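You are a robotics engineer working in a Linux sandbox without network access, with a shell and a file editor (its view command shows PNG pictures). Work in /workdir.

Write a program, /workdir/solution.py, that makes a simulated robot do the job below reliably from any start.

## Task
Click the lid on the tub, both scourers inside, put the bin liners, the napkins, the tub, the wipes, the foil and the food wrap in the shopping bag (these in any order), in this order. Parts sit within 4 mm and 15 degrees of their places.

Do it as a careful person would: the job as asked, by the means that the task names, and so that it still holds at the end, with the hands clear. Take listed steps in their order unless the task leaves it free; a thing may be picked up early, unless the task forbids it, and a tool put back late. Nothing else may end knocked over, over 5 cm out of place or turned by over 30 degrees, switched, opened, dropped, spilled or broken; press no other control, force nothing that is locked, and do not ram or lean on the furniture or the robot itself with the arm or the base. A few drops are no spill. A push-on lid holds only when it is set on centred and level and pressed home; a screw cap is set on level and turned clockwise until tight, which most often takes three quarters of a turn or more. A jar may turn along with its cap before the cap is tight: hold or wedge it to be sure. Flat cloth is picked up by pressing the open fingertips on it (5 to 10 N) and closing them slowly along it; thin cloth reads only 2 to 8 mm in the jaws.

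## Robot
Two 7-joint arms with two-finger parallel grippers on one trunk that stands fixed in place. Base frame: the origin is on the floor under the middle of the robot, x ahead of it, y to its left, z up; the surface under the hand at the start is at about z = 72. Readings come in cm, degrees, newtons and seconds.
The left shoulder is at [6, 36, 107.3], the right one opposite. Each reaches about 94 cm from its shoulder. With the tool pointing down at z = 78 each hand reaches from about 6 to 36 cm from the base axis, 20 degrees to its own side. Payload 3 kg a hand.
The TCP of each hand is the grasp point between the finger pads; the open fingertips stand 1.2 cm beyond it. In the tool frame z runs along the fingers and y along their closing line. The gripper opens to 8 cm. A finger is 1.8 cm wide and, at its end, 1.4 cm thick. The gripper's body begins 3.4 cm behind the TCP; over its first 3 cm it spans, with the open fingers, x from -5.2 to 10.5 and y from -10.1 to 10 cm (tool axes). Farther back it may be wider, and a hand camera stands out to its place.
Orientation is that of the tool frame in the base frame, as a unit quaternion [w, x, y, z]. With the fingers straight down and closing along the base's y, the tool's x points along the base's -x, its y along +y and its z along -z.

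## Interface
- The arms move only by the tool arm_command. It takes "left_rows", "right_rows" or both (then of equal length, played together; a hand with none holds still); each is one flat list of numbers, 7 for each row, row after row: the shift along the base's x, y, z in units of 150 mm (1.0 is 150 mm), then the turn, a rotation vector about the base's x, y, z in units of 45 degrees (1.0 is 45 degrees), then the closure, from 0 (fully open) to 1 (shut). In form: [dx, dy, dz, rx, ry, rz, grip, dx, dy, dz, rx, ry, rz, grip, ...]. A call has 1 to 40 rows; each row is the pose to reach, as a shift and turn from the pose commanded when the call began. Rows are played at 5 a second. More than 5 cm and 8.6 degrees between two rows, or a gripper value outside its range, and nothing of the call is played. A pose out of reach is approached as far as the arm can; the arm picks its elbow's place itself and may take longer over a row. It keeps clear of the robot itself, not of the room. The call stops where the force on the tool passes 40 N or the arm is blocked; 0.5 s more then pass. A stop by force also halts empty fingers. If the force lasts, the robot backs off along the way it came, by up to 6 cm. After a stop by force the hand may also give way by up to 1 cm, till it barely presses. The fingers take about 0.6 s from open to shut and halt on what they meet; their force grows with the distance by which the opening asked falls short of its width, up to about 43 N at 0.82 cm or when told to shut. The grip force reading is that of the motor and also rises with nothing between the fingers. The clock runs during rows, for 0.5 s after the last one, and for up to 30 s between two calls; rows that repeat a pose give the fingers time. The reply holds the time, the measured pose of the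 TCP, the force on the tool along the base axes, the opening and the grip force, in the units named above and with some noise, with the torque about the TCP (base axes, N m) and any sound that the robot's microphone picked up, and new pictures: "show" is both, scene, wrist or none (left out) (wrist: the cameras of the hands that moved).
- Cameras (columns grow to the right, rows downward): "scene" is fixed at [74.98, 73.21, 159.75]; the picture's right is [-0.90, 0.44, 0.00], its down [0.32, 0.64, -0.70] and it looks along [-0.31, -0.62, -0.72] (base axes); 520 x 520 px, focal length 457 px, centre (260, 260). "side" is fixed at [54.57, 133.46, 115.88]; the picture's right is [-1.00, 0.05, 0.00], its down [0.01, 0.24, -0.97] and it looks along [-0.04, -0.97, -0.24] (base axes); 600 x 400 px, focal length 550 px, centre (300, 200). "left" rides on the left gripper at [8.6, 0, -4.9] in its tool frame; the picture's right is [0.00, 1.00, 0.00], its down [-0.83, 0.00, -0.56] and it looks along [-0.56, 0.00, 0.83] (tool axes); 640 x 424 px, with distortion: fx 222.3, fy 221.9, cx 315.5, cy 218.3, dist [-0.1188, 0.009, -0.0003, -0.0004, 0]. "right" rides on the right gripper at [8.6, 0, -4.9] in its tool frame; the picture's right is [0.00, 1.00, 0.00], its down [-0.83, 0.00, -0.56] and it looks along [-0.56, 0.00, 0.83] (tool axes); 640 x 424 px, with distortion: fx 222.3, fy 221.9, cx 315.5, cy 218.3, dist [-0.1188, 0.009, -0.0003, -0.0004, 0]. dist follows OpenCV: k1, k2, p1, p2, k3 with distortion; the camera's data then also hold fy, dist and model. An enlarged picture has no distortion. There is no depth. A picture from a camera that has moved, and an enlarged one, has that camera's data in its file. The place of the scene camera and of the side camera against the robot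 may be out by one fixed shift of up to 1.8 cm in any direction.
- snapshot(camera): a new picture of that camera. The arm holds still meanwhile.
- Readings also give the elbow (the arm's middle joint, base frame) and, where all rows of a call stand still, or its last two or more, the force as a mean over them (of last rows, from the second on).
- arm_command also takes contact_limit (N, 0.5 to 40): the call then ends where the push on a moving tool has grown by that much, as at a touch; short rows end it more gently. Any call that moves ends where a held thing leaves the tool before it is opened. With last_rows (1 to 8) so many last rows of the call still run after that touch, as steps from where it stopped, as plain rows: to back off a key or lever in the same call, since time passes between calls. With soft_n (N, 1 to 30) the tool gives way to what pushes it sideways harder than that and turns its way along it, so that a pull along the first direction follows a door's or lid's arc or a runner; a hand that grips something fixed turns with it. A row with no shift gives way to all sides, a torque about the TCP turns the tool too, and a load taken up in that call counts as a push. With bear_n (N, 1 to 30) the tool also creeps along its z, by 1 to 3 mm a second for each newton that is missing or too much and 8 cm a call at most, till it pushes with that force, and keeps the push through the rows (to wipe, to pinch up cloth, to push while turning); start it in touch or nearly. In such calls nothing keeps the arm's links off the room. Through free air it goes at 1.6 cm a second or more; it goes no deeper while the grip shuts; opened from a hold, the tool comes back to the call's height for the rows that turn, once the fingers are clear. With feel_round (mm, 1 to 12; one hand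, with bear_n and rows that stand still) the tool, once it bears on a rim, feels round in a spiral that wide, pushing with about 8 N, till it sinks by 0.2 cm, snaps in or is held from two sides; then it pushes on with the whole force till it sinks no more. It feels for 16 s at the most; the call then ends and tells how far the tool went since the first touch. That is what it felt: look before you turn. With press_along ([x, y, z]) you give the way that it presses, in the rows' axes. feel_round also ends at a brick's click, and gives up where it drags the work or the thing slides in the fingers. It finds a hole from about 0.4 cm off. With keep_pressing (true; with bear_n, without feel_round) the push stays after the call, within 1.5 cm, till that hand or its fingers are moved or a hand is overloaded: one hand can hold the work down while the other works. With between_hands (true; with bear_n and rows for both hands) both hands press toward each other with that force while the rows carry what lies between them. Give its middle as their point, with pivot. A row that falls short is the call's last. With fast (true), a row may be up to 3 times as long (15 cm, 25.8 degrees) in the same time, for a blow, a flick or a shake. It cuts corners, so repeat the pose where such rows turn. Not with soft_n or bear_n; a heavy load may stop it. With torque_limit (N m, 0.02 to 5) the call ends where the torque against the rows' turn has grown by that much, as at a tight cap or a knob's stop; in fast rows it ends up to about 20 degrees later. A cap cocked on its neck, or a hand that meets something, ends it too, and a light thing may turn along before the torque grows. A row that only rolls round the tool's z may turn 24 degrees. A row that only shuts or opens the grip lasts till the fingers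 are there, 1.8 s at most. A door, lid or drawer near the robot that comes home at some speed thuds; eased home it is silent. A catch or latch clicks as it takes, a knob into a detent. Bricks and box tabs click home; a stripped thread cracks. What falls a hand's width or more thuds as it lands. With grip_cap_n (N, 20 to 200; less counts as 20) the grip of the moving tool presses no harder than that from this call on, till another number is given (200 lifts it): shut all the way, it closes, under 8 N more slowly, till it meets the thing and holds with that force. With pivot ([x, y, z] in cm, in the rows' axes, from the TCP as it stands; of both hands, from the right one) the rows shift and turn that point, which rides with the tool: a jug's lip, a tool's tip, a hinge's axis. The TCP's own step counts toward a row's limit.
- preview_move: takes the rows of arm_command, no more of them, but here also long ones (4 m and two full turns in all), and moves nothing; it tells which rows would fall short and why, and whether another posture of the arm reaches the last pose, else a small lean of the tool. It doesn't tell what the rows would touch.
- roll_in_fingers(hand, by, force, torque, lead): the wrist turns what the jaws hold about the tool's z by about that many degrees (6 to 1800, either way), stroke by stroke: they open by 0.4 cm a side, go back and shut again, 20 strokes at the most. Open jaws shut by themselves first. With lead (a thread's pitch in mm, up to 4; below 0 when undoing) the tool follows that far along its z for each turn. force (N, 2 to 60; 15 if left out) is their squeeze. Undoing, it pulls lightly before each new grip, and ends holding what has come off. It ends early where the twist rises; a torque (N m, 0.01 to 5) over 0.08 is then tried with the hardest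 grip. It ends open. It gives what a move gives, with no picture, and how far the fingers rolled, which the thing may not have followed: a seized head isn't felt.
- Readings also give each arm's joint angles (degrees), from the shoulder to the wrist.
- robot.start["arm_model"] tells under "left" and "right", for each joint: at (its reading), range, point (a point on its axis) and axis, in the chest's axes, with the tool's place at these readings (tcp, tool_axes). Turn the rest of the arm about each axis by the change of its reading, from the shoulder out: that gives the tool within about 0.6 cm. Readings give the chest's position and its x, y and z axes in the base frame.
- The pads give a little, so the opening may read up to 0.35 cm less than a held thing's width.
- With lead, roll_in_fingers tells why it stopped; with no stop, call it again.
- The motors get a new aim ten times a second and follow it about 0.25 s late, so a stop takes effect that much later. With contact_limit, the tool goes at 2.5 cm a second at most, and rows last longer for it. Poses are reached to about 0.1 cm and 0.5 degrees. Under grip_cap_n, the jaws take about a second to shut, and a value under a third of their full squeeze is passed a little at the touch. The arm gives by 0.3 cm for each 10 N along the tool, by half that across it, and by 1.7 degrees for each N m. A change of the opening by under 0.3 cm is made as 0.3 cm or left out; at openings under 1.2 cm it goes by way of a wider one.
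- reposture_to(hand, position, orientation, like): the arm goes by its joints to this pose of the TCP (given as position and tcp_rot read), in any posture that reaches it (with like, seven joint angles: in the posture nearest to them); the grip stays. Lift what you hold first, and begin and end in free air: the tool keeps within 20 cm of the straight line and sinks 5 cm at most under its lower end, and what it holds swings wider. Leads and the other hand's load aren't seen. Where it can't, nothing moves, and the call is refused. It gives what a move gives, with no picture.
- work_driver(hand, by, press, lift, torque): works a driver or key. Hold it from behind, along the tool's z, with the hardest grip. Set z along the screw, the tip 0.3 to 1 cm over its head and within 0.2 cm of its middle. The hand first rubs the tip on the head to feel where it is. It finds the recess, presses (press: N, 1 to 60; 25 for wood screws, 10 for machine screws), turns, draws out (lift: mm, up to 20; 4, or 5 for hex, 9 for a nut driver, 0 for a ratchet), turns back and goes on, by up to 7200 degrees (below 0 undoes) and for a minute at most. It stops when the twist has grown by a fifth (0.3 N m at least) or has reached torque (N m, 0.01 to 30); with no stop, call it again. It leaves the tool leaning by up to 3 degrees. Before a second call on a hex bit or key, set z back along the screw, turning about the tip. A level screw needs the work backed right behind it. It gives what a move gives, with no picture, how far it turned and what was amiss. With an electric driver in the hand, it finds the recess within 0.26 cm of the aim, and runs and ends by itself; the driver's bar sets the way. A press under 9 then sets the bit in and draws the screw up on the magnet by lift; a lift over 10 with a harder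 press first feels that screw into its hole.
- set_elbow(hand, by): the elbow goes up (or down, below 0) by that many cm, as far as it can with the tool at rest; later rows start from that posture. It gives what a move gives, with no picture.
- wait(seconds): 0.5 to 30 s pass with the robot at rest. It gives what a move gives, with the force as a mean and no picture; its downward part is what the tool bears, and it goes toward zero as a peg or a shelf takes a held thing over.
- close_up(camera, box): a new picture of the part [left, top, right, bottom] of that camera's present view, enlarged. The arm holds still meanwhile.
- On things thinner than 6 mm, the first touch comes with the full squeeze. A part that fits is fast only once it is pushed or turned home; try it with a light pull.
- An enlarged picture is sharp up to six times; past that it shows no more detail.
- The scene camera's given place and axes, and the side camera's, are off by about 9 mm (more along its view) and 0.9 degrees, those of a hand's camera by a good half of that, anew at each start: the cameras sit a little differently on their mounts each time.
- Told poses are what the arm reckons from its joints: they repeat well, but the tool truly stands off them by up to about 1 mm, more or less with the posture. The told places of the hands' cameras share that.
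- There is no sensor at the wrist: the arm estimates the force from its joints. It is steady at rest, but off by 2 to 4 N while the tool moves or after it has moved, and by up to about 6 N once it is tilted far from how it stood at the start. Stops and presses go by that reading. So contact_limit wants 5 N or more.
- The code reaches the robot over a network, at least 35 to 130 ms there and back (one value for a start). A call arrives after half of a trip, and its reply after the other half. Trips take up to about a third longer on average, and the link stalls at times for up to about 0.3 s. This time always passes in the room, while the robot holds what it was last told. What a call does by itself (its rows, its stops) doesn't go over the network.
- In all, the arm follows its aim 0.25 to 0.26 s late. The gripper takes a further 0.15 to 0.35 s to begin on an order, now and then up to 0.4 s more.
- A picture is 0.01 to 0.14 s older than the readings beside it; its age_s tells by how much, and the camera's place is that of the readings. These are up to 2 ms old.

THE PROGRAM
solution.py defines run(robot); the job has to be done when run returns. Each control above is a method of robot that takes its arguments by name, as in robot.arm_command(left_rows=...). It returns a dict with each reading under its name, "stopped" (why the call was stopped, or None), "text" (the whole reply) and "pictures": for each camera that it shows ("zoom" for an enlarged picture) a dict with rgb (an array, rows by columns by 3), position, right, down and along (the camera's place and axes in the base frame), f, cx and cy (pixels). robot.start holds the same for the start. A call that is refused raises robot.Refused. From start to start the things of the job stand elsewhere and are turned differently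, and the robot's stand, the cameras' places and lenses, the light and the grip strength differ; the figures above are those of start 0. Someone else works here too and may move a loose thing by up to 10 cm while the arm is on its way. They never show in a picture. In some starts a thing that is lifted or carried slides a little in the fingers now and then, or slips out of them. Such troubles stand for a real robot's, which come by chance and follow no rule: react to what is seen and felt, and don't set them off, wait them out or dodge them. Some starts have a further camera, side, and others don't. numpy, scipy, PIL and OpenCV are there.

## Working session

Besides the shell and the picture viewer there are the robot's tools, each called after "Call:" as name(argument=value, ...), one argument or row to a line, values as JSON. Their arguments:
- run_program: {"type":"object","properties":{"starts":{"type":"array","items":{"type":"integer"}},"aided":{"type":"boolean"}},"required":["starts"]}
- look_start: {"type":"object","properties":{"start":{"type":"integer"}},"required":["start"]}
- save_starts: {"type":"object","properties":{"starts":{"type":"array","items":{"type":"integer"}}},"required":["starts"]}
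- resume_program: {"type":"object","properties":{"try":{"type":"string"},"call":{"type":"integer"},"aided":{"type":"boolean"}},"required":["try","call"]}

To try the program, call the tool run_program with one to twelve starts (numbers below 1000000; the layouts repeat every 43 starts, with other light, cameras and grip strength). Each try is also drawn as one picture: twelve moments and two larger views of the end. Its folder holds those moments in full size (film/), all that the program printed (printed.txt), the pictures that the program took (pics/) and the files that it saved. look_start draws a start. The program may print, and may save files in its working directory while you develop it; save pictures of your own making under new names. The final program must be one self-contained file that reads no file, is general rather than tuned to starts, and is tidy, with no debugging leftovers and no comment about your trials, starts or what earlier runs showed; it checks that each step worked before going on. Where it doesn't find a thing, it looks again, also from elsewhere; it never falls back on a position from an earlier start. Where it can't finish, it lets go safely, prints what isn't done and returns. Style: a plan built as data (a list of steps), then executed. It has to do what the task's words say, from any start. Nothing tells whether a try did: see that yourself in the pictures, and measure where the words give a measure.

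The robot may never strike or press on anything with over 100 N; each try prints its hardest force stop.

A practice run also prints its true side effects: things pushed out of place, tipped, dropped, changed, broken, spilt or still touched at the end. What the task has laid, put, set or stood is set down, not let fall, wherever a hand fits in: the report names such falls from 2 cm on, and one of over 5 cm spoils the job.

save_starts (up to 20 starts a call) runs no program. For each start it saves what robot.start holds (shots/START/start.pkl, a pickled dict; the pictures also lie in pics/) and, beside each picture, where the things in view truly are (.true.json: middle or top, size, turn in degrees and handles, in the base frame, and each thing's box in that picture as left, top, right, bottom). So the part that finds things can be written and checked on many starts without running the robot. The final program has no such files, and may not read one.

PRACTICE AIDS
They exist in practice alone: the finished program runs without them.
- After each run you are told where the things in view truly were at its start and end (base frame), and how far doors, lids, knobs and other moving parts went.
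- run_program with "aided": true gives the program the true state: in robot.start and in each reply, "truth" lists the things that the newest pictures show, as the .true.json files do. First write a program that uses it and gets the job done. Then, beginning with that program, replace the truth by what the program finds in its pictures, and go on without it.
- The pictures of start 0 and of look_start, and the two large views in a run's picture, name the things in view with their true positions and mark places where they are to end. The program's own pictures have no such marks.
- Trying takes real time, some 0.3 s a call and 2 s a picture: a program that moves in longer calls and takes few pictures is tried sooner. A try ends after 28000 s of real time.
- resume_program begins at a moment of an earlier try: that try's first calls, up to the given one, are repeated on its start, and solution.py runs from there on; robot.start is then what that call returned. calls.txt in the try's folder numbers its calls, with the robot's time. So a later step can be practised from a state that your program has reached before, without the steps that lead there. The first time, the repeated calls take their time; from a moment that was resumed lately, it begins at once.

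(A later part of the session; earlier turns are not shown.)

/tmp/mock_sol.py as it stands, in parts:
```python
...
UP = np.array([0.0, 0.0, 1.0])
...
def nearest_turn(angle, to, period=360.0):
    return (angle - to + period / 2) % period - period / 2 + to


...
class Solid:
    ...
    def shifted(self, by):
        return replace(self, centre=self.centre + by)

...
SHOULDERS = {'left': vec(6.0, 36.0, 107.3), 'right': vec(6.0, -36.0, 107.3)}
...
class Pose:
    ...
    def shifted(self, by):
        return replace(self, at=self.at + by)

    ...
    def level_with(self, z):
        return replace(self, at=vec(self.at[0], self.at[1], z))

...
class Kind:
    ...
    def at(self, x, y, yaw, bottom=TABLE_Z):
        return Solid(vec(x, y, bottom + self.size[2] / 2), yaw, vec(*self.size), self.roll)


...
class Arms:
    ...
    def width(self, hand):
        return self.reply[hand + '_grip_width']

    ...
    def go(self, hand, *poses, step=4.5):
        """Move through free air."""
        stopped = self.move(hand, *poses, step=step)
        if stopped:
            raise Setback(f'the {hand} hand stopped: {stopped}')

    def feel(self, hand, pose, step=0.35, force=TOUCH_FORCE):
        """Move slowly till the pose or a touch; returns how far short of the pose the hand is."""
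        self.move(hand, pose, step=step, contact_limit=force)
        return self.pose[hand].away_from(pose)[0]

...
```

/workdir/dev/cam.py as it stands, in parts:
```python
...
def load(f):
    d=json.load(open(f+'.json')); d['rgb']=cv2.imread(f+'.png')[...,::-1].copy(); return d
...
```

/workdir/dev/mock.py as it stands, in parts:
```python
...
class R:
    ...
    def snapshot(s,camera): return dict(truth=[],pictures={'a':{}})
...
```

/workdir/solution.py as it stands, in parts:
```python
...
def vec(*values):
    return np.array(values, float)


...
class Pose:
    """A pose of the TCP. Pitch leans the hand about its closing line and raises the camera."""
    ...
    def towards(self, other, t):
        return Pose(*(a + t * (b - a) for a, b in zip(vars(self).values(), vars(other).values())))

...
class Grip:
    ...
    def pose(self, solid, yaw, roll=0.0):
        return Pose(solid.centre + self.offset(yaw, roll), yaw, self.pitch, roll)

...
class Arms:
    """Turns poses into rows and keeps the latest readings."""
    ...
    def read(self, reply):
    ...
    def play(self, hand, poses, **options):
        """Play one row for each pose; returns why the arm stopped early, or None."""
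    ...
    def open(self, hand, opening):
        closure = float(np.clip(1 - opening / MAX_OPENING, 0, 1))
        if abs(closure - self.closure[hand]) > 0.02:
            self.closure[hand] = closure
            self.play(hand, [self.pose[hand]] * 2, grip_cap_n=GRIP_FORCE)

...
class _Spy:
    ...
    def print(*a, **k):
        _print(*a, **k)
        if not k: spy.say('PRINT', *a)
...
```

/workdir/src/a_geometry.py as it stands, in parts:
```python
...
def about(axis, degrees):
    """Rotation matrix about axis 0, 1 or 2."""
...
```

```bash
cd /workdir && for r in runs/011* runs/012* runs/013*; do echo == $r; cut -c1-260 $r/printed.txt | head -14; done
```

```text
== runs/011_start0
Setback: the fingers met something over the lid
Not done: x
end 12.5
== runs/011_start1
press 45 ff 29.3 w 5.8 [-1.0, 1.6, 9.7] 0.78:2 0.74:4 0.70:7 0.68:6 0.35:2 0.26:1 0.16:-0 0.13:4 0.12:12 0.02:10 snap
after [([35.7, 13.3, 73.0], 0), ([35.7, 13.3, 74.9], 0)]
z73.4 step0.3 w5.82 / F-1.8 [([35.7, 13.3, 74.9], 1), ([35.7, 13.3, 76.7], 1)]
z73.4 step2 w5.8 / F-0.5 [([35.7, 13.4, 74.9], 0), ([35.7, 13.4, 76.7], 0)]
z75.2 step0.3 w5.8 / F-0.7 [([35.7, 13.5, 74.8], 0), ([35.7, 13.5, 76.7], 0)]
z75.2 step2 w5.8 / F0.2 [([35.6, 13.4, 74.8], 0), ([35.6, 13.4, 76.6], 0)]
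z74.3 step0.3 w5.8 / F-2.4 [([35.6, 13.4, 74.8], 0), ([35.6, 13.4, 76.6], 0)]
z74.3 step2 w5.8 / F-0.8 [([35.6, 13.4, 74.8], 0), ([35.6, 13.4, 76.6], 0)]
end 97.3
== runs/011_start15
press 45 ff 25.7 w 5.81 [-1.4, 1.5, 16.6] 0.72:1 0.67:2 0.67:4 0.66:6 0.30:1 0.21:0 0.10:2 0.07:4 0.06:4 0.06:6 0.06:8 0.05:10 0.05:12 0.05:14 0.04:16 -0.07:17 snap
after [([68.3, 35.8, 73.0], 0), ([68.3, 35.8, 74.9], 0)]
z73.4 step0.3 w5.81 / F0.4 [([68.3, 35.9, 74.8], 1), ([68.3, 35.9, 76.6], 1)]
z73.4 step2 w5.81 / F-0.9 [([68.4, 35.9, 74.8], 1), ([68.3, 35.9, 76.6], 1)]
z75.2 step0.3 w5.81 / F0.2 [([68.4, 35.9, 74.8], 0), ([68.4, 36.0, 76.6], 0)]
z75.2 step2 w5.81 / F-0.7 [([68.5, 35.9, 74.8], 0), ([68.5, 35.9, 76.6], 0)]
z74.3 step0.3 w5.81 / F-0.6 [([68.6, 35.9, 74.8], 0), ([68.6, 35.9, 76.6], 0)]
z74.3 step2 w5.81 / F-1.3 [([68.5, 35.9, 74.9], 1), ([68.6, 35.9, 76.7], 1)]
end 101.4
== runs/011_start2
press 45 ff 39.1 w 5.81 [-3.5, 1.2, 15.7] 0.72:1 0.68:2 0.68:4 0.43:0 0.33:1 0.22:1 0.14:2 0.11:3 0.11:6 0.10:6 0.09:8 0.09:9 0.08:11 0.08:13 0.07:15 -0.02:16 snap
after [([70.6, 36.2, 73.0], 0), ([70.6, 36.2, 74.9], 0)]
z73.4 step0.3 w5.81 / F-2.9 [([70.6, 36.2, 74.9], 0), ([70.6, 36.2, 76.7], 0)]
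z73.4 step2 w5.81 / F-2.4 [([70.5, 36.2, 74.8], 1), ([70.5, 36.2, 76.6], 1)]
z75.2 step0.3 w5.81 / F-2.9 [([70.6, 36.3, 74.8], 0), ([70.6, 36.3, 76.6], 0)]
z75.2 step2 w5.81 / F-0.7 [([70.6, 36.3, 74.9], 0), ([70.6, 36.3, 76.7], 0)]
z74.3 step0.3 w5.81 / F-2.7 [([70.6, 36.3, 74.9], 1), ([70.6, 36.3, 76.7], 1)]
z74.3 step2 w5.81 / F-1.6 [([70.5, 36.3, 74.9], 0), ([70.5, 36.3, 76.7], 0)]
end 104.4
== runs/011_start22
press 30 ff 24.7 w 5.81 [3.2, 1.7, 12.7] 0.78:0 0.67:-1 0.60:1 0.59:8 0.59:12 0.58:15 0.56:21 0.25:3 0.02:5 -0.05:7 -0.06:9 -0.08:13 -0.17:13 snap
after [([35.9, 21.7, 73.0], 0), ([35.9, 21.7, 74.9], 0)]
z73.4 step0.3 w5.81 / F-0.4 [([35.8, 21.7, 74.7], 0), ([35.8, 21.7, 76.6], 0)]
z73.4 step2 w5.81 / F0.0 [([35.8, 21.8, 74.9], 0), ([35.8, 21.8, 76.7], 0)]
z75.2 step0.3 w5.81 / F-0.4 [([35.8, 21.7, 74.9], 0), ([35.8, 21.7, 76.7], 0)]
z75.2 step2 w5.81 / F-2.2 [([35.8, 21.6, 74.8], 0), ([35.8, 21.6, 76.6], 0)]
z74.3 step0.3 w5.81 / F-0.5 [([35.8, 21.7, 74.9], 0), ([35.8, 21.7, 76.7], 0)]
z74.3 step2 w5.81 / F-1.7 [([35.8, 21.7, 74.8], 0), ([35.8, 21.7, 76.6], 0)]
end 102.2
== runs/011_start3
press 30 ff 28.8 w 5.79 [1.2, 0.9, 3.6] 0.68:1 0.60:1 0.60:8 0.59:5 0.59:8 0.58:13 0.56:13 0.56:15 0.55:15 0.54:18 0.54:20 0.52:22 -0.15:4 snap
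after [([54.1, 21.0, 73.0], 0), ([54.1, 21.0, 74.9], 0)]
z73.4 step0.3 w5.79 / F-0.8 [([54.2, 20.9, 74.8], 0), ([54.2, 20.9, 76.6], 0)]
z73.4 step2 w5.81 / F-0.4 [([54.1, 21.0, 74.9], 0), ([54.1, 21.0, 76.7], 0)]
z75.2 step0.3 w5.79 / F0.3 [([54.1, 21.0, 74.9], 0), ([54.1, 21.0, 76.7], 0)]
z75.2 step2 w5.79 / F-1.4 [([54.1, 21.0, 74.9], 0), ([54.1, 21.0, 76.7], 0)]
z74.3 step0.3 w5.81 / F-1.0 [([54.1, 21.0, 74.8], 0), ([54.1, 21.0, 76.6], 0)]
z74.3 step2 w5.81 / F-1.4 [([54.1, 20.9, 74.7], 1), ([54.1, 20.9, 76.5], 1)]
end 100.0
== runs/011_start4
press 30 ff 31.1 w 5.81 [-3.3, -2.1, 32.7] 0.70:0 0.60:0 0.59:3 0.55:5 0.53:7 0.52:6 0.40:8 0.33:7 0.28:10 0.24:11 0.23:14 0.23:11 0.24:14 0.23:22 0.23:25 0.21:24 0.19:23 0.16:26 0.14:29 0.12:31 0.11:35 0.10:33
after [([56.1, 50.6, 73.0], 0), ([56.1, 50.8, 75.2], 3)]
z73.4 step0.3 w5.81 / F-1.8 [([56.1, 50.6, 74.9], 0), ([56.1, 50.9, 77.1], 3)]
z73.4 step2 w5.81 / F-2.1 [([56.2, 50.6, 73.0], 0), ([56.0, 50.9, 77.1], 3)]
end 70.6
== runs/011_start6
press 30 ff 21.3 w 5.81 [-5.4, 1.4, 29.2] 0.74:-1 0.64:-0 0.55:0 0.55:2 0.54:5 0.54:7 0.53:9 0.53:12 0.53:14 0.54:16 0.52:17 0.46:19 -0.07:10 -0.08:12 -0.08:14 -0.08:16 -0.08:19 -0.09:21 -0.09:22 -0.07:25 -0.08:27 -0.09:29
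after [([61.3, 35.6, 73.0], 0), ([61.4, 35.8, 75.2], 3)]
z73.4 step0.3 w5.81 / F-1.3 [([61.3, 35.6, 74.7], 0), ([61.4, 35.8, 76.9], 4)]
z73.4 step2 w5.81 / F-1.7 [([61.3, 35.7, 74.8], 0), ([61.4, 35.9, 77.0], 4)]
z75.2 step0.3 w5.81 / F-0.8 [([61.3, 35.7, 73.0], 0), ([61.4, 36.0, 77.1], 4)]
end 74.1
== runs/011_start7
press 45 ff 21.6 w 5.8 [-4.4, 5.4, 18.0] 0.79:1 0.69:2 0.56:2 0.45:2 0.36:1 0.24:1 0.13:1 0.06:0 0.03:3 0.02:4 0.01:6 0.01:9 -0.01:12 -0.02:14 -0.12:18 snap
after [([39.7, 16.5, 73.0], 0), ([39.7, 16.5, 74.9], 0)]
z73.4 step0.3 w5.8 / F-0.3 [([39.7, 16.6, 74.8], 0), ([39.7, 16.6, 76.6], 0)]
z73.4 step2 w5.8 / F-2.5 [([39.7, 16.6, 74.9], 1), ([39.7, 16.6, 76.7], 1)]
z75.2 step0.3 w5.8 / F-1.4 [([39.8, 16.6, 75.0], 0), ([39.8, 16.6, 76.8], 0)]
z75.2 step2 w5.8 / F-1.0 [([39.7, 16.7, 74.9], 0), ([39.7, 16.7, 76.7], 0)]
z74.3 step0.3 w5.8 / F-0.1 [([39.7, 16.7, 74.9], 1), ([39.7, 16.7, 76.7], 1)]
z74.3 step2 w5.8 / F-0.2 [([39.8, 16.7, 74.9], 0), ([39.7, 16.7, 76.7], 0)]
end 97.1
== runs/011_start8
press 45 ff 32.3 w 5.8 [-1.1, -1.8, 13.8] 0.71:0 0.62:0 0.60:3 0.40:0 0.28:0 0.17:1 0.05:1 0.01:2 0.00:4 0.01:8 0.00:10 -0.02:13 -0.10:14 snap
after [([43.7, 28.4, 73.0], 0), ([43.7, 28.4, 74.9], 0)]
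z73.4 step0.3 w5.8 / F0.0 [([43.6, 28.3, 74.8], 0), ([43.6, 28.3, 76.6], 0)]
z73.4 step2 w5.8 / F0.1 [([43.8, 28.2, 74.9], 0), ([43.8, 28.2, 76.7], 0)]
z75.2 step0.3 w5.8 / F0.3 [([43.6, 28.2, 74.9], 0), ([43.6, 28.2, 76.7], 0)]
z75.2 step2 w5.8 / F0.8 [([43.6, 28.1, 74.9], 1), ([43.6, 28.1, 76.7], 1)]
z74.3 step0.3 w5.8 / F0.0 [([43.6, 28.0, 74.9], 0), ([43.6, 28.0, 76.7], 0)]
z74.3 step2 w5.8 / F0.7 [([43.6, 28.0, 74.8], 0), ([43.6, 28.0, 76.6], 0)]
end 104.2
== runs/012_start0
grip Grip(along=0, rise=np.float64(0.75), pitch=0)
(0.25, 0) 0 z0.27 17s d[0.29 0.08 2.2 ] y1 t4 tub moved [-0.5 -0.3] ['the left tool went since the first touch: [-0.49, -0.26, -0.28]']
(0, 0.25) 0 z0.01 18s d[-0.02  0.1   2.  ] y0 t1 tub moved [-0.2 -0.2] ['the left tool went since the first touch: [-0.38, -0.38, -0.25]']
(-0.15, -0.15) 1.5 z0.57 17s d[-0.22 -0.36  2.5 ] y2 t0 tub moved [0.2 0.6] ['the left tool went since the first touch: [0.0, 0.52, -0.07]']
(0, 0) -3 z0.54 17s d[-0.07 -0.12  2.5 ] y-3 t0 tub moved [0.3 0.6] ['the left tool went since the first touch: [0.17, 0.51, -0.03]']
(-0.3, 0.2) 1 z0.54 17s d[-0.39  0.32  2.5 ] y1 t0 tub moved [0.4 0.4] ['the left tool went since the first touch: [0.26, 0.51, -0.01]']
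final set() d[-0.02  0.1   2.  ] y0 t0 [-0.1, -2.0, 6.6]
after d[0. 0. 2.] y0 t0
73.4 0.5 3 set() 76.1 d[-0.1  -0.02  1.9 ] y0 t0
73.4 2 7 set() 79.8 d[0.1  0.02 2.1 ] y0 t0
74.3 0.5 3 set() 73.0 d[0.1  0.02 5.  ] y0 t0
74.3 0.5 7 set() 80.1 d[0.19 0.05 2.4 ] y0 t7
74.3 2 7 set() 73.0 d[0.49 0.12 9.2 ] y0 t4
end 276.7
== runs/012_start1
grip Grip(along=0, rise=np.float64(0.75), pitch=0)
(0.25, 0) 0 z0.28 17s d[ 0.51 -0.01  2.2 ] y0 t4 tub moved [-0.3 -0.1] ['the left tool went since the first touch: [-0.36, -0.39, -0.29]']
(0, 0.25) 0 z0.61 17s d[-0.06  0.4   2.5 ] y1 t0 tub moved [ 0.1 -0.6] ['the left tool went since the first touch: [0.25, -0.45, -0.35]']
(-0.15, -0.15) 1.5 z0.59 17s d[-0.33 -0.46  2.5 ] y2 t0 tub moved [0.5 0.2] ['the left tool went since the first touch: [0.24, 0.46, -0.01]']
(0, 0) -3 z0.58 17s d[-0.06  0.29  2.5 ] y-1 t0 tub moved [0.  0.5] ['the left tool went since the first touch: [0.26, 0.52, -0.02]']
(-0.3, 0.2) 1 z0.55 17s d[-0.05  0.3   2.5 ] y-1 t0 tub moved [0.3 0.6] ['the left tool went since the first touch: [0.22, 0.41, -0.02]']
final set() d[-0.1  -0.02  2.5 ] y0 t1 [-1.6, 1.8, 6.3]
after d[ 0.02 -0.1   2.  ] y0 t0
73.4 0.5 3 set() 73.0 d[0.  0.  4.9] y1 t0
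73.4 2 7 set() 73.0 d[ 0.12 -0.08  9.1 ] y0 t0
Setback: the left hand stopped: stopped in row 8 (left hand): the force on the tool passed its limit at 40 N (the readings are from after the stop); the commanded pose is now the measured one
Not done: x
end 248.6
== runs/012_start3
grip Grip(along=0, rise=np.float64(0.75), pitch=0)
(0.25, 0) 0 z0.23 17s d[ 0.42 -0.01  2.2 ] y1 t4 tub moved [-0.6  0.4] ['the left tool went since the first touch: [-0.44, 0.26, -0.26]']
(0, 0.25) 0 z0.58 17s d[-0.14  0.29  2.5 ] y0 t0 tub moved [0.5 0.1] ['the left tool went since the first touch: [0.44, 0.33, -0.33]']
(-0.15, -0.15) 1.5 z0.58 17s d[-0.49 -0.49  2.5 ] y3 t0 tub moved [0.  0.3] ['the left tool went since the first touch: [-0.5, 0.32, -0.01]']
(0, 0) -3 z0.57 17s d[0.   0.28 2.5 ] y-4 t0 tub moved [-0.5  0.1] ['the left tool went since the first touch: [-0.4, 0.36, -0.02]']
(-0.3, 0.2) 1 z0.55 17s d[-0.42  0.14  2.5 ] y2 t0 tub moved [-0.3  0.1] ['the left tool went since the first touch: [-0.48, 0.26, -0.01]']
final set() d[0. 0. 2.] y0 t0 [-2.3, -1.2, 11.7]
after d[ 0.07 -0.07  2.  ] y0 t0
74.3 0.5 1.8 set() 74.7 d[0. 0. 2.] y-1 t1
74.3 0.5 4 set() 73.0 d[0.07 0.07 6.  ] y-1 t0
74.3 0.5 7 set() 73.0 d[0.   0.14 8.9 ] y1 t0
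74.3 2 7 set() 80.1 d[-0.21  0.07  2.2 ] y0 t4
end 249.6
== runs/012_start4
grip Grip(along=0, rise=np.float64(0.75), pitch=0)
(0.25, 0) 0 z0.34 17s d[ 0.4  -0.03  2.1 ] y0 t4 tub moved [ 0.1 -0.3] ['the left tool went since the first touch: [0.04, -0.54, -0.28]']
(0, 0.25) 0 z0.67 17s d[-0.09  0.2   2.6 ] y-1 t0 tub moved [-0.5 -0.5] ['the left tool went since the first touch: [-0.45, -0.35, -0.3]']
(-0.15, -0.15) 1.5 z0.68 17s d[-0.2 -0.1  2.5] y2 t0 tub moved [0.2 0.5] ['the left tool went since the first touch: [0.23, 0.51, 0.0]']
(0, 0) -3 z0.65 17s d[0.  0.  2.5] y-3 t0 tub moved [-0.5  0.4] ['the left tool went since the first touch: [-0.45, 0.26, -0.02]']
(-0.3, 0.2) 1 z0.62 17s d[-0.29  0.31  2.5 ] y0 t0 tub moved [0.1 0.6] ['the left tool went since the first touch: [0.23, 0.47, -0.01]']
final set() d[-0.1  0.1  2. ] y0 t0 [-2.2, -2.5, 5.6]
after d[-0.1  0.1  2. ] y0 t0
74.3 0.5 1.8 set() 74.9 d[0.  0.  1.9] y0 t0
74.3 0.5 4 set() 76.9 d[0.  0.  2.1] y-1 t0
74.3 0.5 7 set() 79.8 d[0.  0.  2.1] y-1 t0
74.3 2 7 set() 79.8 d[0.  0.  2.1] y-1 t0
end 265.8
== runs/012_start6
grip Grip(along=0, rise=np.float64(0.75), pitch=0)
(0.25, 0) 0 z0.03 17s d[-0.1  -0.03  2.  ] y0 t0 tub moved [-0.3  0.2] ['the left tool went since the first touch: [-0.28, 0.45, -0.56]']
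(0, 0.25) 0 z0.59 17s d[-0.17  0.26  2.5 ] y0 t0 tub moved [-0.5  0.2] ['the left tool went since the first touch: [-0.51, 0.24, -0.02]']
(-0.15, -0.15) 1.5 z0.56 17s d[-0.21 -0.37  2.5 ] y1 t0 tub moved [-0.2  0.2] ['the left tool went since the first touch: [-0.39, 0.31, -0.02]']
(0, 0) -3 z0.55 17s d[-0.1  -0.03  2.5 ] y-3 t0 tub moved [-0.4  0.2] ['the left tool went since the first touch: [-0.43, 0.29, -0.03]']
(-0.3, 0.2) 1 z0.51 17s d[-0.37  0.21  2.5 ] y2 t0 tub moved [-0.3  0.1] ['the left tool went since the first touch: [-0.48, 0.15, -0.03]']
final {'snap'} d[0.  0.  1.9] y0 t0 [-2.1, -0.1, 3.6]
after d[0.  0.  1.9] y0 t0
74.3 0.5 1.8 set() 74.8 d[0.  0.  1.8] y0 t0
74.3 0.5 4 set() 77.1 d[0.  0.  1.8] y0 t0
end 214.4
== runs/012_start8
grip Grip(along=0, rise=np.float64(0.75), pitch=-15)
(0.25, 0) 0 z0.55 17s d[-0.01 -0.2   2.5 ] y0 t1 tub moved [-0.4 -0.6] ['the left tool went since the first touch: [-0.27, -0.47, -0.05]']
(0, 0.25) 0 z0.54 17s d[-0.11  0.4   2.5 ] y0 t1 tub moved [-0.2 -0.4] ['the left tool went since the first touch: [-0.17, -0.54, -0.05]']
(-0.15, -0.15) 1.5 z0.57 17s d[-0.59 -0.22  2.5 ] y4 t0 tub moved [-0.4 -0.6] ['the left tool went since the first touch: [-0.11, -0.53, -0.01]']
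(0, 0) -3 z0.58 17s d[-0.56  0.54  2.5 ] y1 t0 tub moved [-0.4  0. ] ['the left tool went since the first touch: [-0.04, -0.57, 0.0]']
(-0.3, 0.2) 1 z0.56 18s d[-0.55  0.34  2.5 ] y2 t0 tub moved [-0.6  0.5] ['the left tool went since the first touch: [-0.46, 0.32, 0.0]']
final {'snap'} d[0.  0.  1.8] y1 t0 [0.1, -1.7, 2.2]
after d[0.  0.  1.9] y1 t0
73.4 0.5 3 {'pop'} 76.0 d[0.  0.  2.1] y0 t1
end 221.6
== runs/013_start6
75.6 2 8 0 5.81 set() set() set() tubz 81.1 d[0.  0.  1.8] y0 t0
75.6 4.5 12 1.2 5.81 set() set() set() tubz 84.9 d[0.  0.  1.8] y0 t0
75.1 4.5 12 0 5.81 set() set() set() tubz 85.1 d[0.  0.  1.8] y0 t0
75.1 4.5 12 1.2 5.81 set() set() set() tubz 84.9 d[0.  0.  1.8] y0 t0
74.3 2 8 0 5.81 set() {'pop'} {'pop'} tubz 73.0 d[-0.16 -0.47  9.9 ] y2 t0
```

```bash
cd /workdir && cat > dev/x4.py <<'E'

def run(rb):
    A=Arms(rb); h='right'; A.working=h; A.closure[h]=1.
    p=A.pose[h]; q=Pose(vec(44.6,-2.1,98),157.)
    def glide(r,n):
        s=A.pose[h]; t=(np.arange(n)+1)/n
        A.play(h,[s.towards(r,u) for u in t*t*(3-2*t)])
    VAR
    for i in range(8):
        for r in (r0,p):
            glide(r,14)
            if A.sounds: print('POP',i,r is r0,A.reply['time']); return
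    print('ok')
E
cat > dev/xv.sh <<'E'
#!/bin/bash
cd /workdir; cat src/[a-d]_*.py > solution.py; python3 - "$1" "$2" <<'P' >> solution.py
import sys; print(open(sys.argv[1]).read().replace('VAR',sys.argv[2]))
P
E
chmod +x dev/xv.sh; dev/xv.sh dev/x4.py 'A.read(rb.wait(seconds=20)); r0=q'
```

```text
(no output)
```

Call:
resume_program(
  try="014_start8",
  call=211,
  aided=true,
)

```text
start 8: the program ran to its end; ended at 352 s after 12 calls; force stops 0; side effects: wool lid is still touched; picture: runs/021_start8/film.png
truly, at the start (base frame, cm): tub middle [43.8, 28.5, 73.0], turned -180.0 degrees; steel scourer middle [61.2, 23.3, 73.7], turned 29.0 degrees; steel scourer middle [33.4, 42.9, 73.7], turned -146.0 degrees; tub lid middle [50.0, 41.0, 73.4], turned -89.0 degrees; bin liners middle [63.7, 40.8, 74.6], turned -56.0 degrees; shopping bag middle [47.4, 1.0, 79.2]; napkins middle [73.8, -14.0, 74.1], turned 51.0 degrees; wipes middle [55.9, -36.6, 73.6], turned -34.0 degrees; foil middle [36.2, -40.2, 74.1], turned -85.0 degrees; food wrap middle [43.9, -29.5, 74.1], turned -177.0 degrees
truly, at the end (base frame, cm): tub middle [43.5, 25.1, 73.0], turned 172.0 degrees; steel scourer middle [81.9, 48.6, 73.9], turned 138.0 degrees; steel scourer middle [41.0, 25.4, 74.6], turned 119.0 degrees; tub lid middle [44.7, -2.1, 97.4], turned 157.0 degrees; bin liners middle [44.5, 8.2, 74.6], turned -46.0 degrees; shopping bag middle [47.3, 1.2, 78.0]; napkins middle [73.8, -14.0, 74.1], turned 51.0 degrees; wipes middle [55.9, -36.6, 73.6], turned -34.0 degrees; foil middle [46.8, 1.8, 74.3], turned -145.0 degrees; food wrap middle [47.3, -5.3, 74.1], turned -52.0 degrees
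POP 5 True 352.1
```

```bash
cd /workdir && cat > dev/x4.py <<'E'

def run(rb):
    A=Arms(rb); h='right'; A.working=h; A.closure[h]=1.
    p=A.pose[h]; q=Pose(vec(44.6,-2.1,98),157.)
    def glide(r,n):
        s=A.pose[h]; t=(np.arange(n)+1)/n
        A.play(h,[s.towards(r,u) for u in t*t*(3-2*t)])
    def regrip(depth,pitch,cap,shift=0):
        low=Pose(vec(44.3,28.5,75.5),180.)
        A.go(h,low.shifted(2*UP)); A.feel(h,low); A.open(h,8)
        e=Pose(vec(44.3+shift,28.5,76.4-depth),180.,pitch)
        A.go(h,low.shifted(4*UP),e.shifted(4*UP),e,step=1.5); A.closure[h]=1.; A.play(h,[e]*4,grip_cap_n=cap)
        A.go(h,e.shifted(3*UP),e.level_with(98),step=2.5); print('regrip',A.sounds,A.width(h))
        return e.level_with(98),replace(q,pitch=pitch)
    n=15; rs=None
    VAR
    for i in range(n):
        for k,r in enumerate(rs or (q,p)):
            glide(r,14)
            if A.sounds: print('POP',i,k,A.reply['time']); return
    print('ok')
E
dev/xv.sh dev/x4.py 'rs=(replace(q,yaw=180.),q,replace(p,yaw=157.),p)'
```

```text
(no output)
```

Call:
resume_program(
  try="014_start8",
  call=211,
  aided=true,
)

```text
start 8: the program ran to its end; ended at 298 s after 1 calls; force stops 0; side effects: wool lid is still touched; picture: runs/022_start8/film.png
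truly, at the start (base frame, cm): tub middle [43.8, 28.5, 73.0], turned -180.0 degrees; steel scourer middle [61.2, 23.3, 73.7], turned 29.0 degrees; steel scourer middle [33.4, 42.9, 73.7], turned -146.0 degrees; tub lid middle [50.0, 41.0, 73.4], turned -89.0 degrees; bin liners middle [63.7, 40.8, 74.6], turned -56.0 degrees; shopping bag middle [47.4, 1.0, 79.2]; napkins middle [73.8, -14.0, 74.1], turned 51.0 degrees; wipes middle [55.9, -36.6, 73.6], turned -34.0 degrees; foil middle [36.2, -40.2, 74.1], turned -85.0 degrees; food wrap middle [43.9, -29.5, 74.1], turned -177.0 degrees
truly, at the end (base frame, cm): tub middle [43.9, -2.0, 77.4], turned -179.0 degrees; steel scourer middle [46.4, -1.9, 78.7], turned 124.0 degrees; steel scourer middle [41.4, -1.9, 78.7], turned -151.0 degrees; tub lid middle [44.7, -2.1, 97.3], turned 180.0 degrees; bin liners middle [44.5, 8.2, 74.6], turned -46.0 degrees; shopping bag middle [47.3, 1.2, 78.0]; napkins middle [73.8, -14.0, 74.1], turned 51.0 degrees; wipes middle [55.9, -36.6, 73.6], turned -34.0 degrees; foil middle [46.8, 1.8, 74.2], turned -145.0 degrees; food wrap middle [47.3, -5.3, 74.1], turned -52.0 degrees
POP 0 0 297.5
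```

```bash
cd /workdir && dev/xv.sh dev/x4.py 'p,q=regrip(0.0,0,20)'
```

```text
(no output)
```

Call:
resume_program(
  try="014_start8",
  call=211,
  aided=true,
)

```text
start 8: the program ran to its end; ended at 310 s after 7 calls; force stops 0; side effects: wool lid is still touched; picture: runs/023_start8/film.png
truly, at the start (base frame, cm): tub middle [43.8, 28.5, 73.0], turned -180.0 degrees; steel scourer middle [61.2, 23.3, 73.7], turned 29.0 degrees; steel scourer middle [33.4, 42.9, 73.7], turned -146.0 degrees; tub lid middle [50.0, 41.0, 73.4], turned -89.0 degrees; bin liners middle [63.7, 40.8, 74.6], turned -56.0 degrees; shopping bag middle [47.4, 1.0, 79.2]; napkins middle [73.8, -14.0, 74.1], turned 51.0 degrees; wipes middle [55.9, -36.6, 73.6], turned -34.0 degrees; foil middle [36.2, -40.2, 74.1], turned -85.0 degrees; food wrap middle [43.9, -29.5, 74.1], turned -177.0 degrees
truly, at the end (base frame, cm): tub middle [44.6, 24.6, 73.0], turned 176.0 degrees; steel scourer middle [47.0, 24.5, 74.4], turned 142.0 degrees; steel scourer middle [42.0, 24.9, 74.5], turned -155.0 degrees; tub lid middle [44.6, -2.2, 96.4], turned 157.0 degrees; bin liners middle [44.5, 8.2, 74.6], turned -46.0 degrees; shopping bag middle [47.3, 1.2, 78.0]; napkins middle [73.8, -14.0, 74.1], turned 51.0 degrees; wipes middle [55.9, -36.6, 73.6], turned -34.0 degrees; foil middle [46.8, 1.8, 74.3], turned -145.0 degrees; food wrap middle [47.3, -5.3, 74.1], turned -52.0 degrees
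regrip [] 5.75
POP 0 0 309.8
```

```bash
cd /workdir && dev/xv.sh dev/x4.py 'p=Pose(vec(40,24,116),180.); q=q.level_with(116); glide(p,14); print("up",A.sounds,A.pose[h].at)'
```

```text
(no output)
```

Call:
resume_program(
  try="014_start8",
  call=211,
  aided=true,
)

```text
start 8: the program ran to its end; ended at 315 s after 6 calls; force stops 0; side effects: wool lid is still touched; picture: runs/024_start8/film.png
truly, at the start (base frame, cm): tub middle [43.8, 28.5, 73.0], turned -180.0 degrees; steel scourer middle [61.2, 23.3, 73.7], turned 29.0 degrees; steel scourer middle [33.4, 42.9, 73.7], turned -146.0 degrees; tub lid middle [50.0, 41.0, 73.4], turned -89.0 degrees; bin liners middle [63.7, 40.8, 74.6], turned -56.0 degrees; shopping bag middle [47.4, 1.0, 79.2]; napkins middle [73.8, -14.0, 74.1], turned 51.0 degrees; wipes middle [55.9, -36.6, 73.6], turned -34.0 degrees; foil middle [36.2, -40.2, 74.1], turned -85.0 degrees; food wrap middle [43.9, -29.5, 74.1], turned -177.0 degrees
truly, at the end (base frame, cm): tub middle [43.0, 11.7, 77.1], turned 158.0 degrees; steel scourer middle [44.8, 11.0, 79.1], turned 137.0 degrees; steel scourer middle [40.4, 12.9, 77.3], turned -146.0 degrees; tub lid middle [44.6, -2.0, 115.3], turned 157.0 degrees; bin liners middle [45.6, 7.1, 74.6], turned -49.0 degrees; shopping bag middle [47.6, 0.9, 77.3]; napkins middle [73.8, -14.0, 74.1], turned 51.0 degrees; wipes middle [55.9, -36.6, 73.6], turned -34.0 degrees; foil middle [46.8, 1.8, 74.2], turned -144.0 degrees; food wrap middle [47.3, -5.3, 74.1], turned -52.0 degrees
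up [] [ 40.    24.06 115.92]
POP 2 0 314.5
```

```bash
cd /workdir && cat > /tmp/s2.py <<'E'
import pickle,glob,sys,numpy as np
exec(open('src/a_geometry.py').read()+open('src/b_world.py').read()+open('src/c_planner.py').read())
for r in sorted(glob.glob('runs/010_*')):
    S=pickle.load(open(r+'/shots.pkl','rb'))
    for i,s in enumerate(S):
        if s['load'] and s['load'][0]=='closed tub':
            p=Pose(**s['pose']); print(r,s['hand'],s['width'],[(t['name'][:7],((np.array(t['centre'])-p.at)@about(2,p.yaw)).round(1).tolist(),t.get('tilt')) for t in s['truth'] if t['name'][:3] in('tub','ste')])
E
python3 /tmp/s2.py; grep -h -B3 'heard:.*pop' runs/010*/log.txt | cut -c1-150; grep -c snap runs/010*/log.txt
```

```text
runs/010_start1 right 5.82 [('tub', [10.6, -28.0, -25.0], 0), ('steel s', [10.9, -30.6, -23.9], 0), ('steel s', [10.4, -25.6, -23.9], 0), ('tub lid', [-0.9, -0.0, 1.0], 4)]
runs/010_start10 left 5.8 [('tub', [0.1, 0.0, -1.3], 0), ('steel s', [2.6, 0.1, -0.1], 1), ('steel s', [-2.3, 0.0, -0.1], 2), ('tub lid', [0.3, -0.0, 1.0], 3)]
runs/010_start14 left 5.8 [('tub', [30.0, -6.4, -24.9], 0), ('steel s', [27.7, -6.9, -23.8], 0), ('steel s', [32.2, -5.7, -23.8], 0), ('tub lid', [-1.2, 0.0, 0.7], 0)]
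runs/010_start17 right 5.81 [('tub', [6.1, -33.0, -25.0], 0), ('steel s', [7.6, -31.2, -23.5], 42), ('steel s', [4.5, -34.9, -23.9], 0), ('tub lid', [0.0, 0.0, 0.5], 0)]
runs/010_start27 right 5.79 [('tub', [-0.4, -30.1, -24.9], 0), ('steel s', [-0.9, -32.4, -23.8], 0), ('steel s', [0.3, -27.8, -23.8], 0), ('tub lid', [-1.2, 0.0, 0.6], 0)]
runs/010_start3 right 5.79 [('tub', [-1.5, -34.3, -25.0], 0), ('steel s', [0.7, -35.5, -23.9], 0), ('steel s', [-3.7, -33.0, -23.9], 0), ('tub lid', [-1.2, -0.0, 0.5], 0)]
runs/010_start8 right 5.83 [('tub', [0.0, -0.0, -1.2], 0), ('steel s', [2.5, 0.0, -0.2], 0), ('steel s', [-2.4, 0.1, -0.2], 0), ('tub lid', [-0.3, -0.0, 1.2], 7)]
#427 t=455.5 l 3 [78.04, 14.56, 77.91] F [-0.6, 0.0, -0.1] w 7.99  left joints allow a turn about the tool's z of: [270.0, -60.0]
#428 t=458.5 l 12 [78.0, 14.55, 74.37] F [-1.4, -0.9, 0.6] w 7.99 {'contact_limit': 8} left joints allow a turn about the tool's z of: [270.0, -60.0]
#429 t=460.9 l 4 [77.99, 14.54, 74.36] F [-1.3, -1.0, 0.5] w 5.81  left joints allow a turn about the tool's z of: [270.0, -60.0]
#430 t=462.7 l 6 [77.93, 14.52, 81.54] F [-0.6, -1.4, -0.9] w 5.8  left joints allow a turn about the tool's z of: [270.0, -60.0] heard: pop
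--
#235 t=352.7 r 3 [46.87, -14.35, 77.88] F [2.3, 2.0, -0.5] w 8.01  right joints allow a turn about the tool's z of: [170.0, -250.0]
#236 t=355.7 r 12 [46.92, -14.4, 74.25] F [2.2, 1.0, -0.7] w 8.01 {'contact_limit': 8} right joints allow a turn about the tool's z of: [170.0, -260.0
#237 t=358.6 r 4 [46.92, -14.39, 74.25] F [2.4, 0.9, -0.8] w 5.81  right joints allow a turn about the tool's z of: [170.0, -260.0]
#238 t=360.4 r 6 [46.88, -14.45, 81.45] F [0.9, 0.6, 0.4] w 5.81  right joints allow a turn about the tool's z of: [160.0, -250.0] heard: pop
--
#217 t=303.0 r 3 [52.93, -1.85, 77.87] F [-0.8, 1.4, 0.6] w 8.0  right joints allow a turn about the tool's z of: [180.0, -220.0]
#218 t=306.0 r 12 [52.91, -1.88, 74.32] F [-1.4, 1.4, -0.8] w 8.0 {'contact_limit': 8} right joints allow a turn about the tool's z of: [180.0, -220.0
#219 t=308.3 r 4 [52.91, -1.88, 74.33] F [-1.4, 1.6, -1.1] w 5.79  right joints allow a turn about the tool's z of: [180.0, -220.0]
#220 t=310.1 r 6 [52.85, -1.9, 81.49] F [-1.5, 1.4, -1.2] w 5.79  right joints allow a turn about the tool's z of: [180.0, -220.0] heard: pop
--
#292 t=358.1 r 3 [53.48, 21.7, 77.87] F [-1.6, 1.2, 0.1] w 8.0  right joints allow a turn about the tool's z of: [220.0, -140.0]
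#293 t=361.1 r 12 [53.55, 21.76, 74.35] F [-1.3, 1.2, -0.5] w 8.0 {'contact_limit': 8} right joints allow a turn about the tool's z of: [220.0, -140.0
#294 t=363.7 r 4 [53.54, 21.75, 74.35] F [-1.4, 1.1, -0.4] w 5.79  right joints allow a turn about the tool's z of: [220.0, -140.0]
#295 t=365.5 r 6 [53.5, 21.71, 81.47] F [-1.3, 0.0, 0.2] w 5.79  right joints allow a turn about the tool's z of: [220.0, -140.0] heard: pop
runs/010_start0/log.txt:1
runs/010_start1/log.txt:0
runs/010_start10/log.txt:0
runs/010_start14/log.txt:1
runs/010_start17/log.txt:1
runs/010_start27/log.txt:1
runs/010_start3/log.txt:1
runs/010_start8/log.txt:0
```

```bash
cd /workdir && grep -n -A5 snap runs/011_start8/log.txt | cut -c1-130 | head -8; cat > dev/x5.py <<'E'

def run(rb):
    A=Arms(rb); h=min(SHOULDERS,key=lambda h:A.pose[h].at[2]); A.working=h; A.closure[h]=0.
    T={t['name']:t for t in rb.snapshot(camera=h)['truth']}; c=T['tub']['centre']; yaw=nearest_turn(T['tub']['yaw'],A.pose[h].yaw,180)
    def glide(r,n):
        s=A.pose[h]; t=(np.arange(n)+1)/n
        A.play(h,[s.towards(r,u) for u in t*t*(3-2*t)])
    def grip(z,cap=20,pitch=0):
        e=Pose(vec(c[0],c[1],z),yaw,pitch); A.go(h,e.shifted(4*UP),e,step=1.5); A.closure[h]=1.; A.play(h,[e]*4,grip_cap_n=cap); return e
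    def lifts(e,n,up=8):
        for i in range(n):
            for k,r in enumerate((e.shifted(up*UP),e.shifted(.1*UP))):
                A.go(h,r,step=2)
                if A.sounds: print('POP lift',i,k,A.reply['time']); return True
        print('ok lifts')
    def glides(e,n):
        p=e.level_with(98); A.go(h,p); q=Pose(vec(44.6,-2.1,98),yaw-23,e.pitch)
        for i in range(n):
            for k,r in enumerate((q,p)):
                glide(r,14)
                if A.sounds: print('POP glide',i,k,A.reply['time']); return True
        print('ok glides'); A.go(h,e.shifted(2*UP),e.shifted(.1*UP),step=2)
    VAR
E
dev/xv.sh dev/x5.py 'e=grip(75.5); glides(e,10) or A.open(h,8) or lifts(grip(74.3),6)'
```

```text
37:#35 t=41.4 l 2 [43.77, 28.5, 75.6] F [-1.1, -1.8, 13.8] w 5.8  heard: snap
38:#35 t=41.4 PRINT press 45 ff 32.3 w 5.8 [-1.1, -1.8, 13.8] 0.71:0 0.62:0 0.60:3 0.40:0 0.28:0 0.17:1 0.05:1 0.01:2 0.00:4 0.01:
39-#36 t=43.2 l 2 [43.75, 28.49, 75.6] F [-1.3, -1.7, 0.7] w 8.0 
40-#37 t=44.0 l 1 [43.75, 28.49, 75.6] F [-1.3, -1.9, 0.8] w 8.0 
41-#38 t=45.4 l 3 [43.84, 28.52, 82.42] F [-0.2, -2.6, 0.1] w 8.0 
42-#39 t=45.4 shot 3 left
43-#39 t=45.4 PRINT after [([43.7, 28.4, 73.0], 0), ([43.7, 28.4, 74.9], 0)]
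```

Call:
resume_program(
  try="011_start8",
  call=38,
  aided=true,
)

```text
start 8: the program ran to its end; ended at 147 s after 40 calls; force stops 0; side effects: wool tub is still touched; wool lid is still touched; picture: runs/025_start8/film.png
truly, at the start (base frame, cm): tub middle [43.8, 28.5, 73.0], turned -180.0 degrees; steel scourer middle [61.2, 23.3, 73.7], turned 29.0 degrees; steel scourer middle [33.4, 42.9, 73.7], turned -146.0 degrees; tub lid middle [50.0, 41.0, 73.4], turned -89.0 degrees; bin liners middle [63.7, 40.8, 74.6], turned -56.0 degrees; shopping bag middle [47.4, 1.0, 79.2]; napkins middle [73.8, -14.0, 74.1], turned 51.0 degrees; wipes middle [55.9, -36.6, 73.6], turned -34.0 degrees; foil middle [36.2, -40.2, 74.1], turned -85.0 degrees; food wrap middle [43.9, -29.5, 74.1], turned -177.0 degrees
truly, at the end (base frame, cm): tub middle [43.5, 28.4, 73.1], turned -180.0 degrees; steel scourer middle [61.2, 23.3, 73.7], turned 29.0 degrees; steel scourer middle [33.4, 42.9, 73.7], turned -146.0 degrees; tub lid middle [43.5, 28.4, 74.9], turned 0.0 degrees; bin liners middle [63.7, 40.8, 74.6], turned -56.0 degrees; shopping bag middle [47.4, 1.0, 79.2]; napkins middle [73.8, -14.0, 74.1], turned 51.0 degrees; wipes middle [55.9, -36.6, 73.6], turned -34.0 degrees; foil middle [36.2, -40.2, 74.1], turned -85.0 degrees; food wrap middle [43.9, -29.5, 74.1], turned -177.0 degrees
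ok glides
ok lifts
```

```bash
cd /workdir && dev/xv.sh dev/x4.py 'A.play(h,[p]*3,grip_cap_n=200); print(A.reply[h+"_finger_force"],A.sounds)'
```

```text
(no output)
```

Call:
resume_program(
  try="014_start8",
  call=211,
  aided=true,
)

```text
start 8: the program ran to its end; ended at 302 s after 3 calls; force stops 0; side effects: wool lid is still touched; picture: runs/026_start8/film.png
truly, at the start (base frame, cm): tub middle [43.8, 28.5, 73.0], turned -180.0 degrees; steel scourer middle [61.2, 23.3, 73.7], turned 29.0 degrees; steel scourer middle [33.4, 42.9, 73.7], turned -146.0 degrees; tub lid middle [50.0, 41.0, 73.4], turned -89.0 degrees; bin liners middle [63.7, 40.8, 74.6], turned -56.0 degrees; shopping bag middle [47.4, 1.0, 79.2]; napkins middle [73.8, -14.0, 74.1], turned 51.0 degrees; wipes middle [55.9, -36.6, 73.6], turned -34.0 degrees; foil middle [36.2, -40.2, 74.1], turned -85.0 degrees; food wrap middle [43.9, -29.5, 74.1], turned -177.0 degrees
truly, at the end (base frame, cm): tub middle [47.2, 14.3, 74.8], turned -178.0 degrees; steel scourer middle [37.4, 13.4, 74.1], turned 173.0 degrees; steel scourer middle [56.4, 3.4, 74.2], turned -91.0 degrees; tub lid middle [44.3, 28.6, 97.4], turned -180.0 degrees; bin liners middle [45.4, 7.2, 74.6], turned -55.0 degrees; shopping bag middle [47.4, 1.3, 78.0]; napkins middle [73.8, -14.0, 74.1], turned 51.0 degrees; wipes middle [55.9, -36.6, 73.6], turned -34.0 degrees; foil middle [46.9, 1.8, 74.3], turned -144.0 degrees; food wrap middle [47.3, -5.3, 74.1], turned -52.0 degrees
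33.0 []
POP 0 1 302.1
```

```bash
cd /workdir && dev/xv.sh dev/x4.py 'p=replace(p,pitch=28); q=replace(q,pitch=28); glide(p,6); print("tilt",A.sounds)'; grep -A1 -E "r 4 .* w (3|4)\.[0-9]+ ff 1|l 4 .* w (3|4)\.[0-9]+ ff [12]" runs/014_start8/log.txt | cut -c1-120 | head -8
```

```text
#21 t=27.8 l 4 [61.22, 23.34, 74.6] F [-0.2, -0.4, 1.2] w 4.08 ff 18.7 
#22 t=29.6 l 6 [61.22, 23.22, 81.79] F [-0.3, -0.7, 0.9] w 4.08 ff 18.8 
--
#45 t=56.0 l 4 [33.41, 42.88, 74.6] F [-0.3, 0.4, 2.0] w 4.07 ff 19.5 
#46 t=57.8 l 6 [33.35, 42.9, 81.75] F [0.4, 0.2, 1.6] w 4.07 ff 19.6 
--
#125 t=170.6 l 4 [44.02, -30.73, 74.73] F [0.0, -1.3, 2.6] w 4.17 ff 19.9 
#126 t=172.4 l 6 [43.93, -30.66, 81.93] F [-0.9, -0.3, 1.1] w 4.17 ff 20.3 
```

Call:
resume_program(
  try="014_start8",
  call=211,
  aided=true,
)

```text
start 8: the program ran to its end; ended at 398 s after 31 calls; force stops 0; side effects: wool lid is still touched; picture: runs/027_start8/film.png
truly, at the start (base frame, cm): tub middle [43.8, 28.5, 73.0], turned -180.0 degrees; steel scourer middle [61.2, 23.3, 73.7], turned 29.0 degrees; steel scourer middle [33.4, 42.9, 73.7], turned -146.0 degrees; tub lid middle [50.0, 41.0, 73.4], turned -89.0 degrees; bin liners middle [63.7, 40.8, 74.6], turned -56.0 degrees; shopping bag middle [47.4, 1.0, 79.2]; napkins middle [73.8, -14.0, 74.1], turned 51.0 degrees; wipes middle [55.9, -36.6, 73.6], turned -34.0 degrees; foil middle [36.2, -40.2, 74.1], turned -85.0 degrees; food wrap middle [43.9, -29.5, 74.1], turned -177.0 degrees
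truly, at the end (base frame, cm): tub middle [45.5, 28.6, 95.9], turned 180.0 degrees; steel scourer middle [47.1, 28.5, 97.9], turned 117.0 degrees; steel scourer middle [42.7, 28.6, 95.6], turned -143.0 degrees; tub lid middle [44.7, 28.6, 97.5], turned 180.0 degrees; shopping bag middle [47.3, 1.2, 78.0]; napkins middle [73.8, -14.0, 74.1], turned 51.0 degrees; wipes middle [55.9, -36.6, 73.6], turned -34.0 degrees; foil middle [46.8, 1.8, 74.3], turned -145.0 degrees; food wrap middle [47.3, -5.3, 74.1], turned -52.0 degrees
tilt []
ok
```

```bash
cd /workdir && python3 - <<'E'
s=open('dev/x4.py').read()
s=s[:s.index("    n=15; rs=None")]+'''    def series(tag,p,q,n=12):
        glide(p,6)
        for i in range(n):
            for k,r in enumerate((q,p)):
                if A.sounds: print('POP',tag,i,k,A.reply['time']); return True
                glide(r,14)
        print('ok',tag,A.sounds); return bool(A.sounds)
    def tilted(pitch,roll=0,n=12): return series((pitch,roll),replace(p,pitch=pitch,roll=roll),replace(q,pitch=pitch,roll=roll),n)
    VAR
'''
open('dev/x4.py','w').write(s)
E
dev/xv.sh dev/x4.py 'tilted(15) or tilted(8) or tilted(3) or tilted(0)'
```

```text
(no output)
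```

Call:
resume_program(
  try="014_start8",
  call=211,
  aided=true,
)

```text
start 8: the program ran to its end; ended at 553 s after 78 calls; force stops 0; side effects: wool lid is still touched; picture: runs/028_start8/film.png
truly, at the start (base frame, cm): tub middle [43.8, 28.5, 73.0], turned -180.0 degrees; steel scourer middle [61.2, 23.3, 73.7], turned 29.0 degrees; steel scourer middle [33.4, 42.9, 73.7], turned -146.0 degrees; tub lid middle [50.0, 41.0, 73.4], turned -89.0 degrees; bin liners middle [63.7, 40.8, 74.6], turned -56.0 degrees; shopping bag middle [47.4, 1.0, 79.2]; napkins middle [73.8, -14.0, 74.1], turned 51.0 degrees; wipes middle [55.9, -36.6, 73.6], turned -34.0 degrees; foil middle [36.2, -40.2, 74.1], turned -85.0 degrees; food wrap middle [43.9, -29.5, 74.1], turned -177.0 degrees
truly, at the end (base frame, cm): tub middle [43.9, 25.6, 73.0], turned 175.0 degrees; steel scourer middle [46.3, 25.5, 74.5], turned 115.0 degrees; steel scourer middle [41.5, 26.0, 74.5], turned -176.0 degrees; tub lid middle [44.4, 28.6, 97.3], turned -180.0 degrees; shopping bag middle [47.3, 1.2, 78.0]; napkins middle [73.8, -14.0, 74.1], turned 51.0 degrees; wipes middle [55.9, -36.6, 73.6], turned -34.0 degrees; foil middle [46.8, 1.8, 74.3], turned -145.0 degrees; food wrap middle [47.3, -5.3, 74.1], turned -52.0 degrees
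ok (15, 0) []
ok (8, 0) []
ok (3, 0) []
POP (0, 0) 1 0 553.3
```

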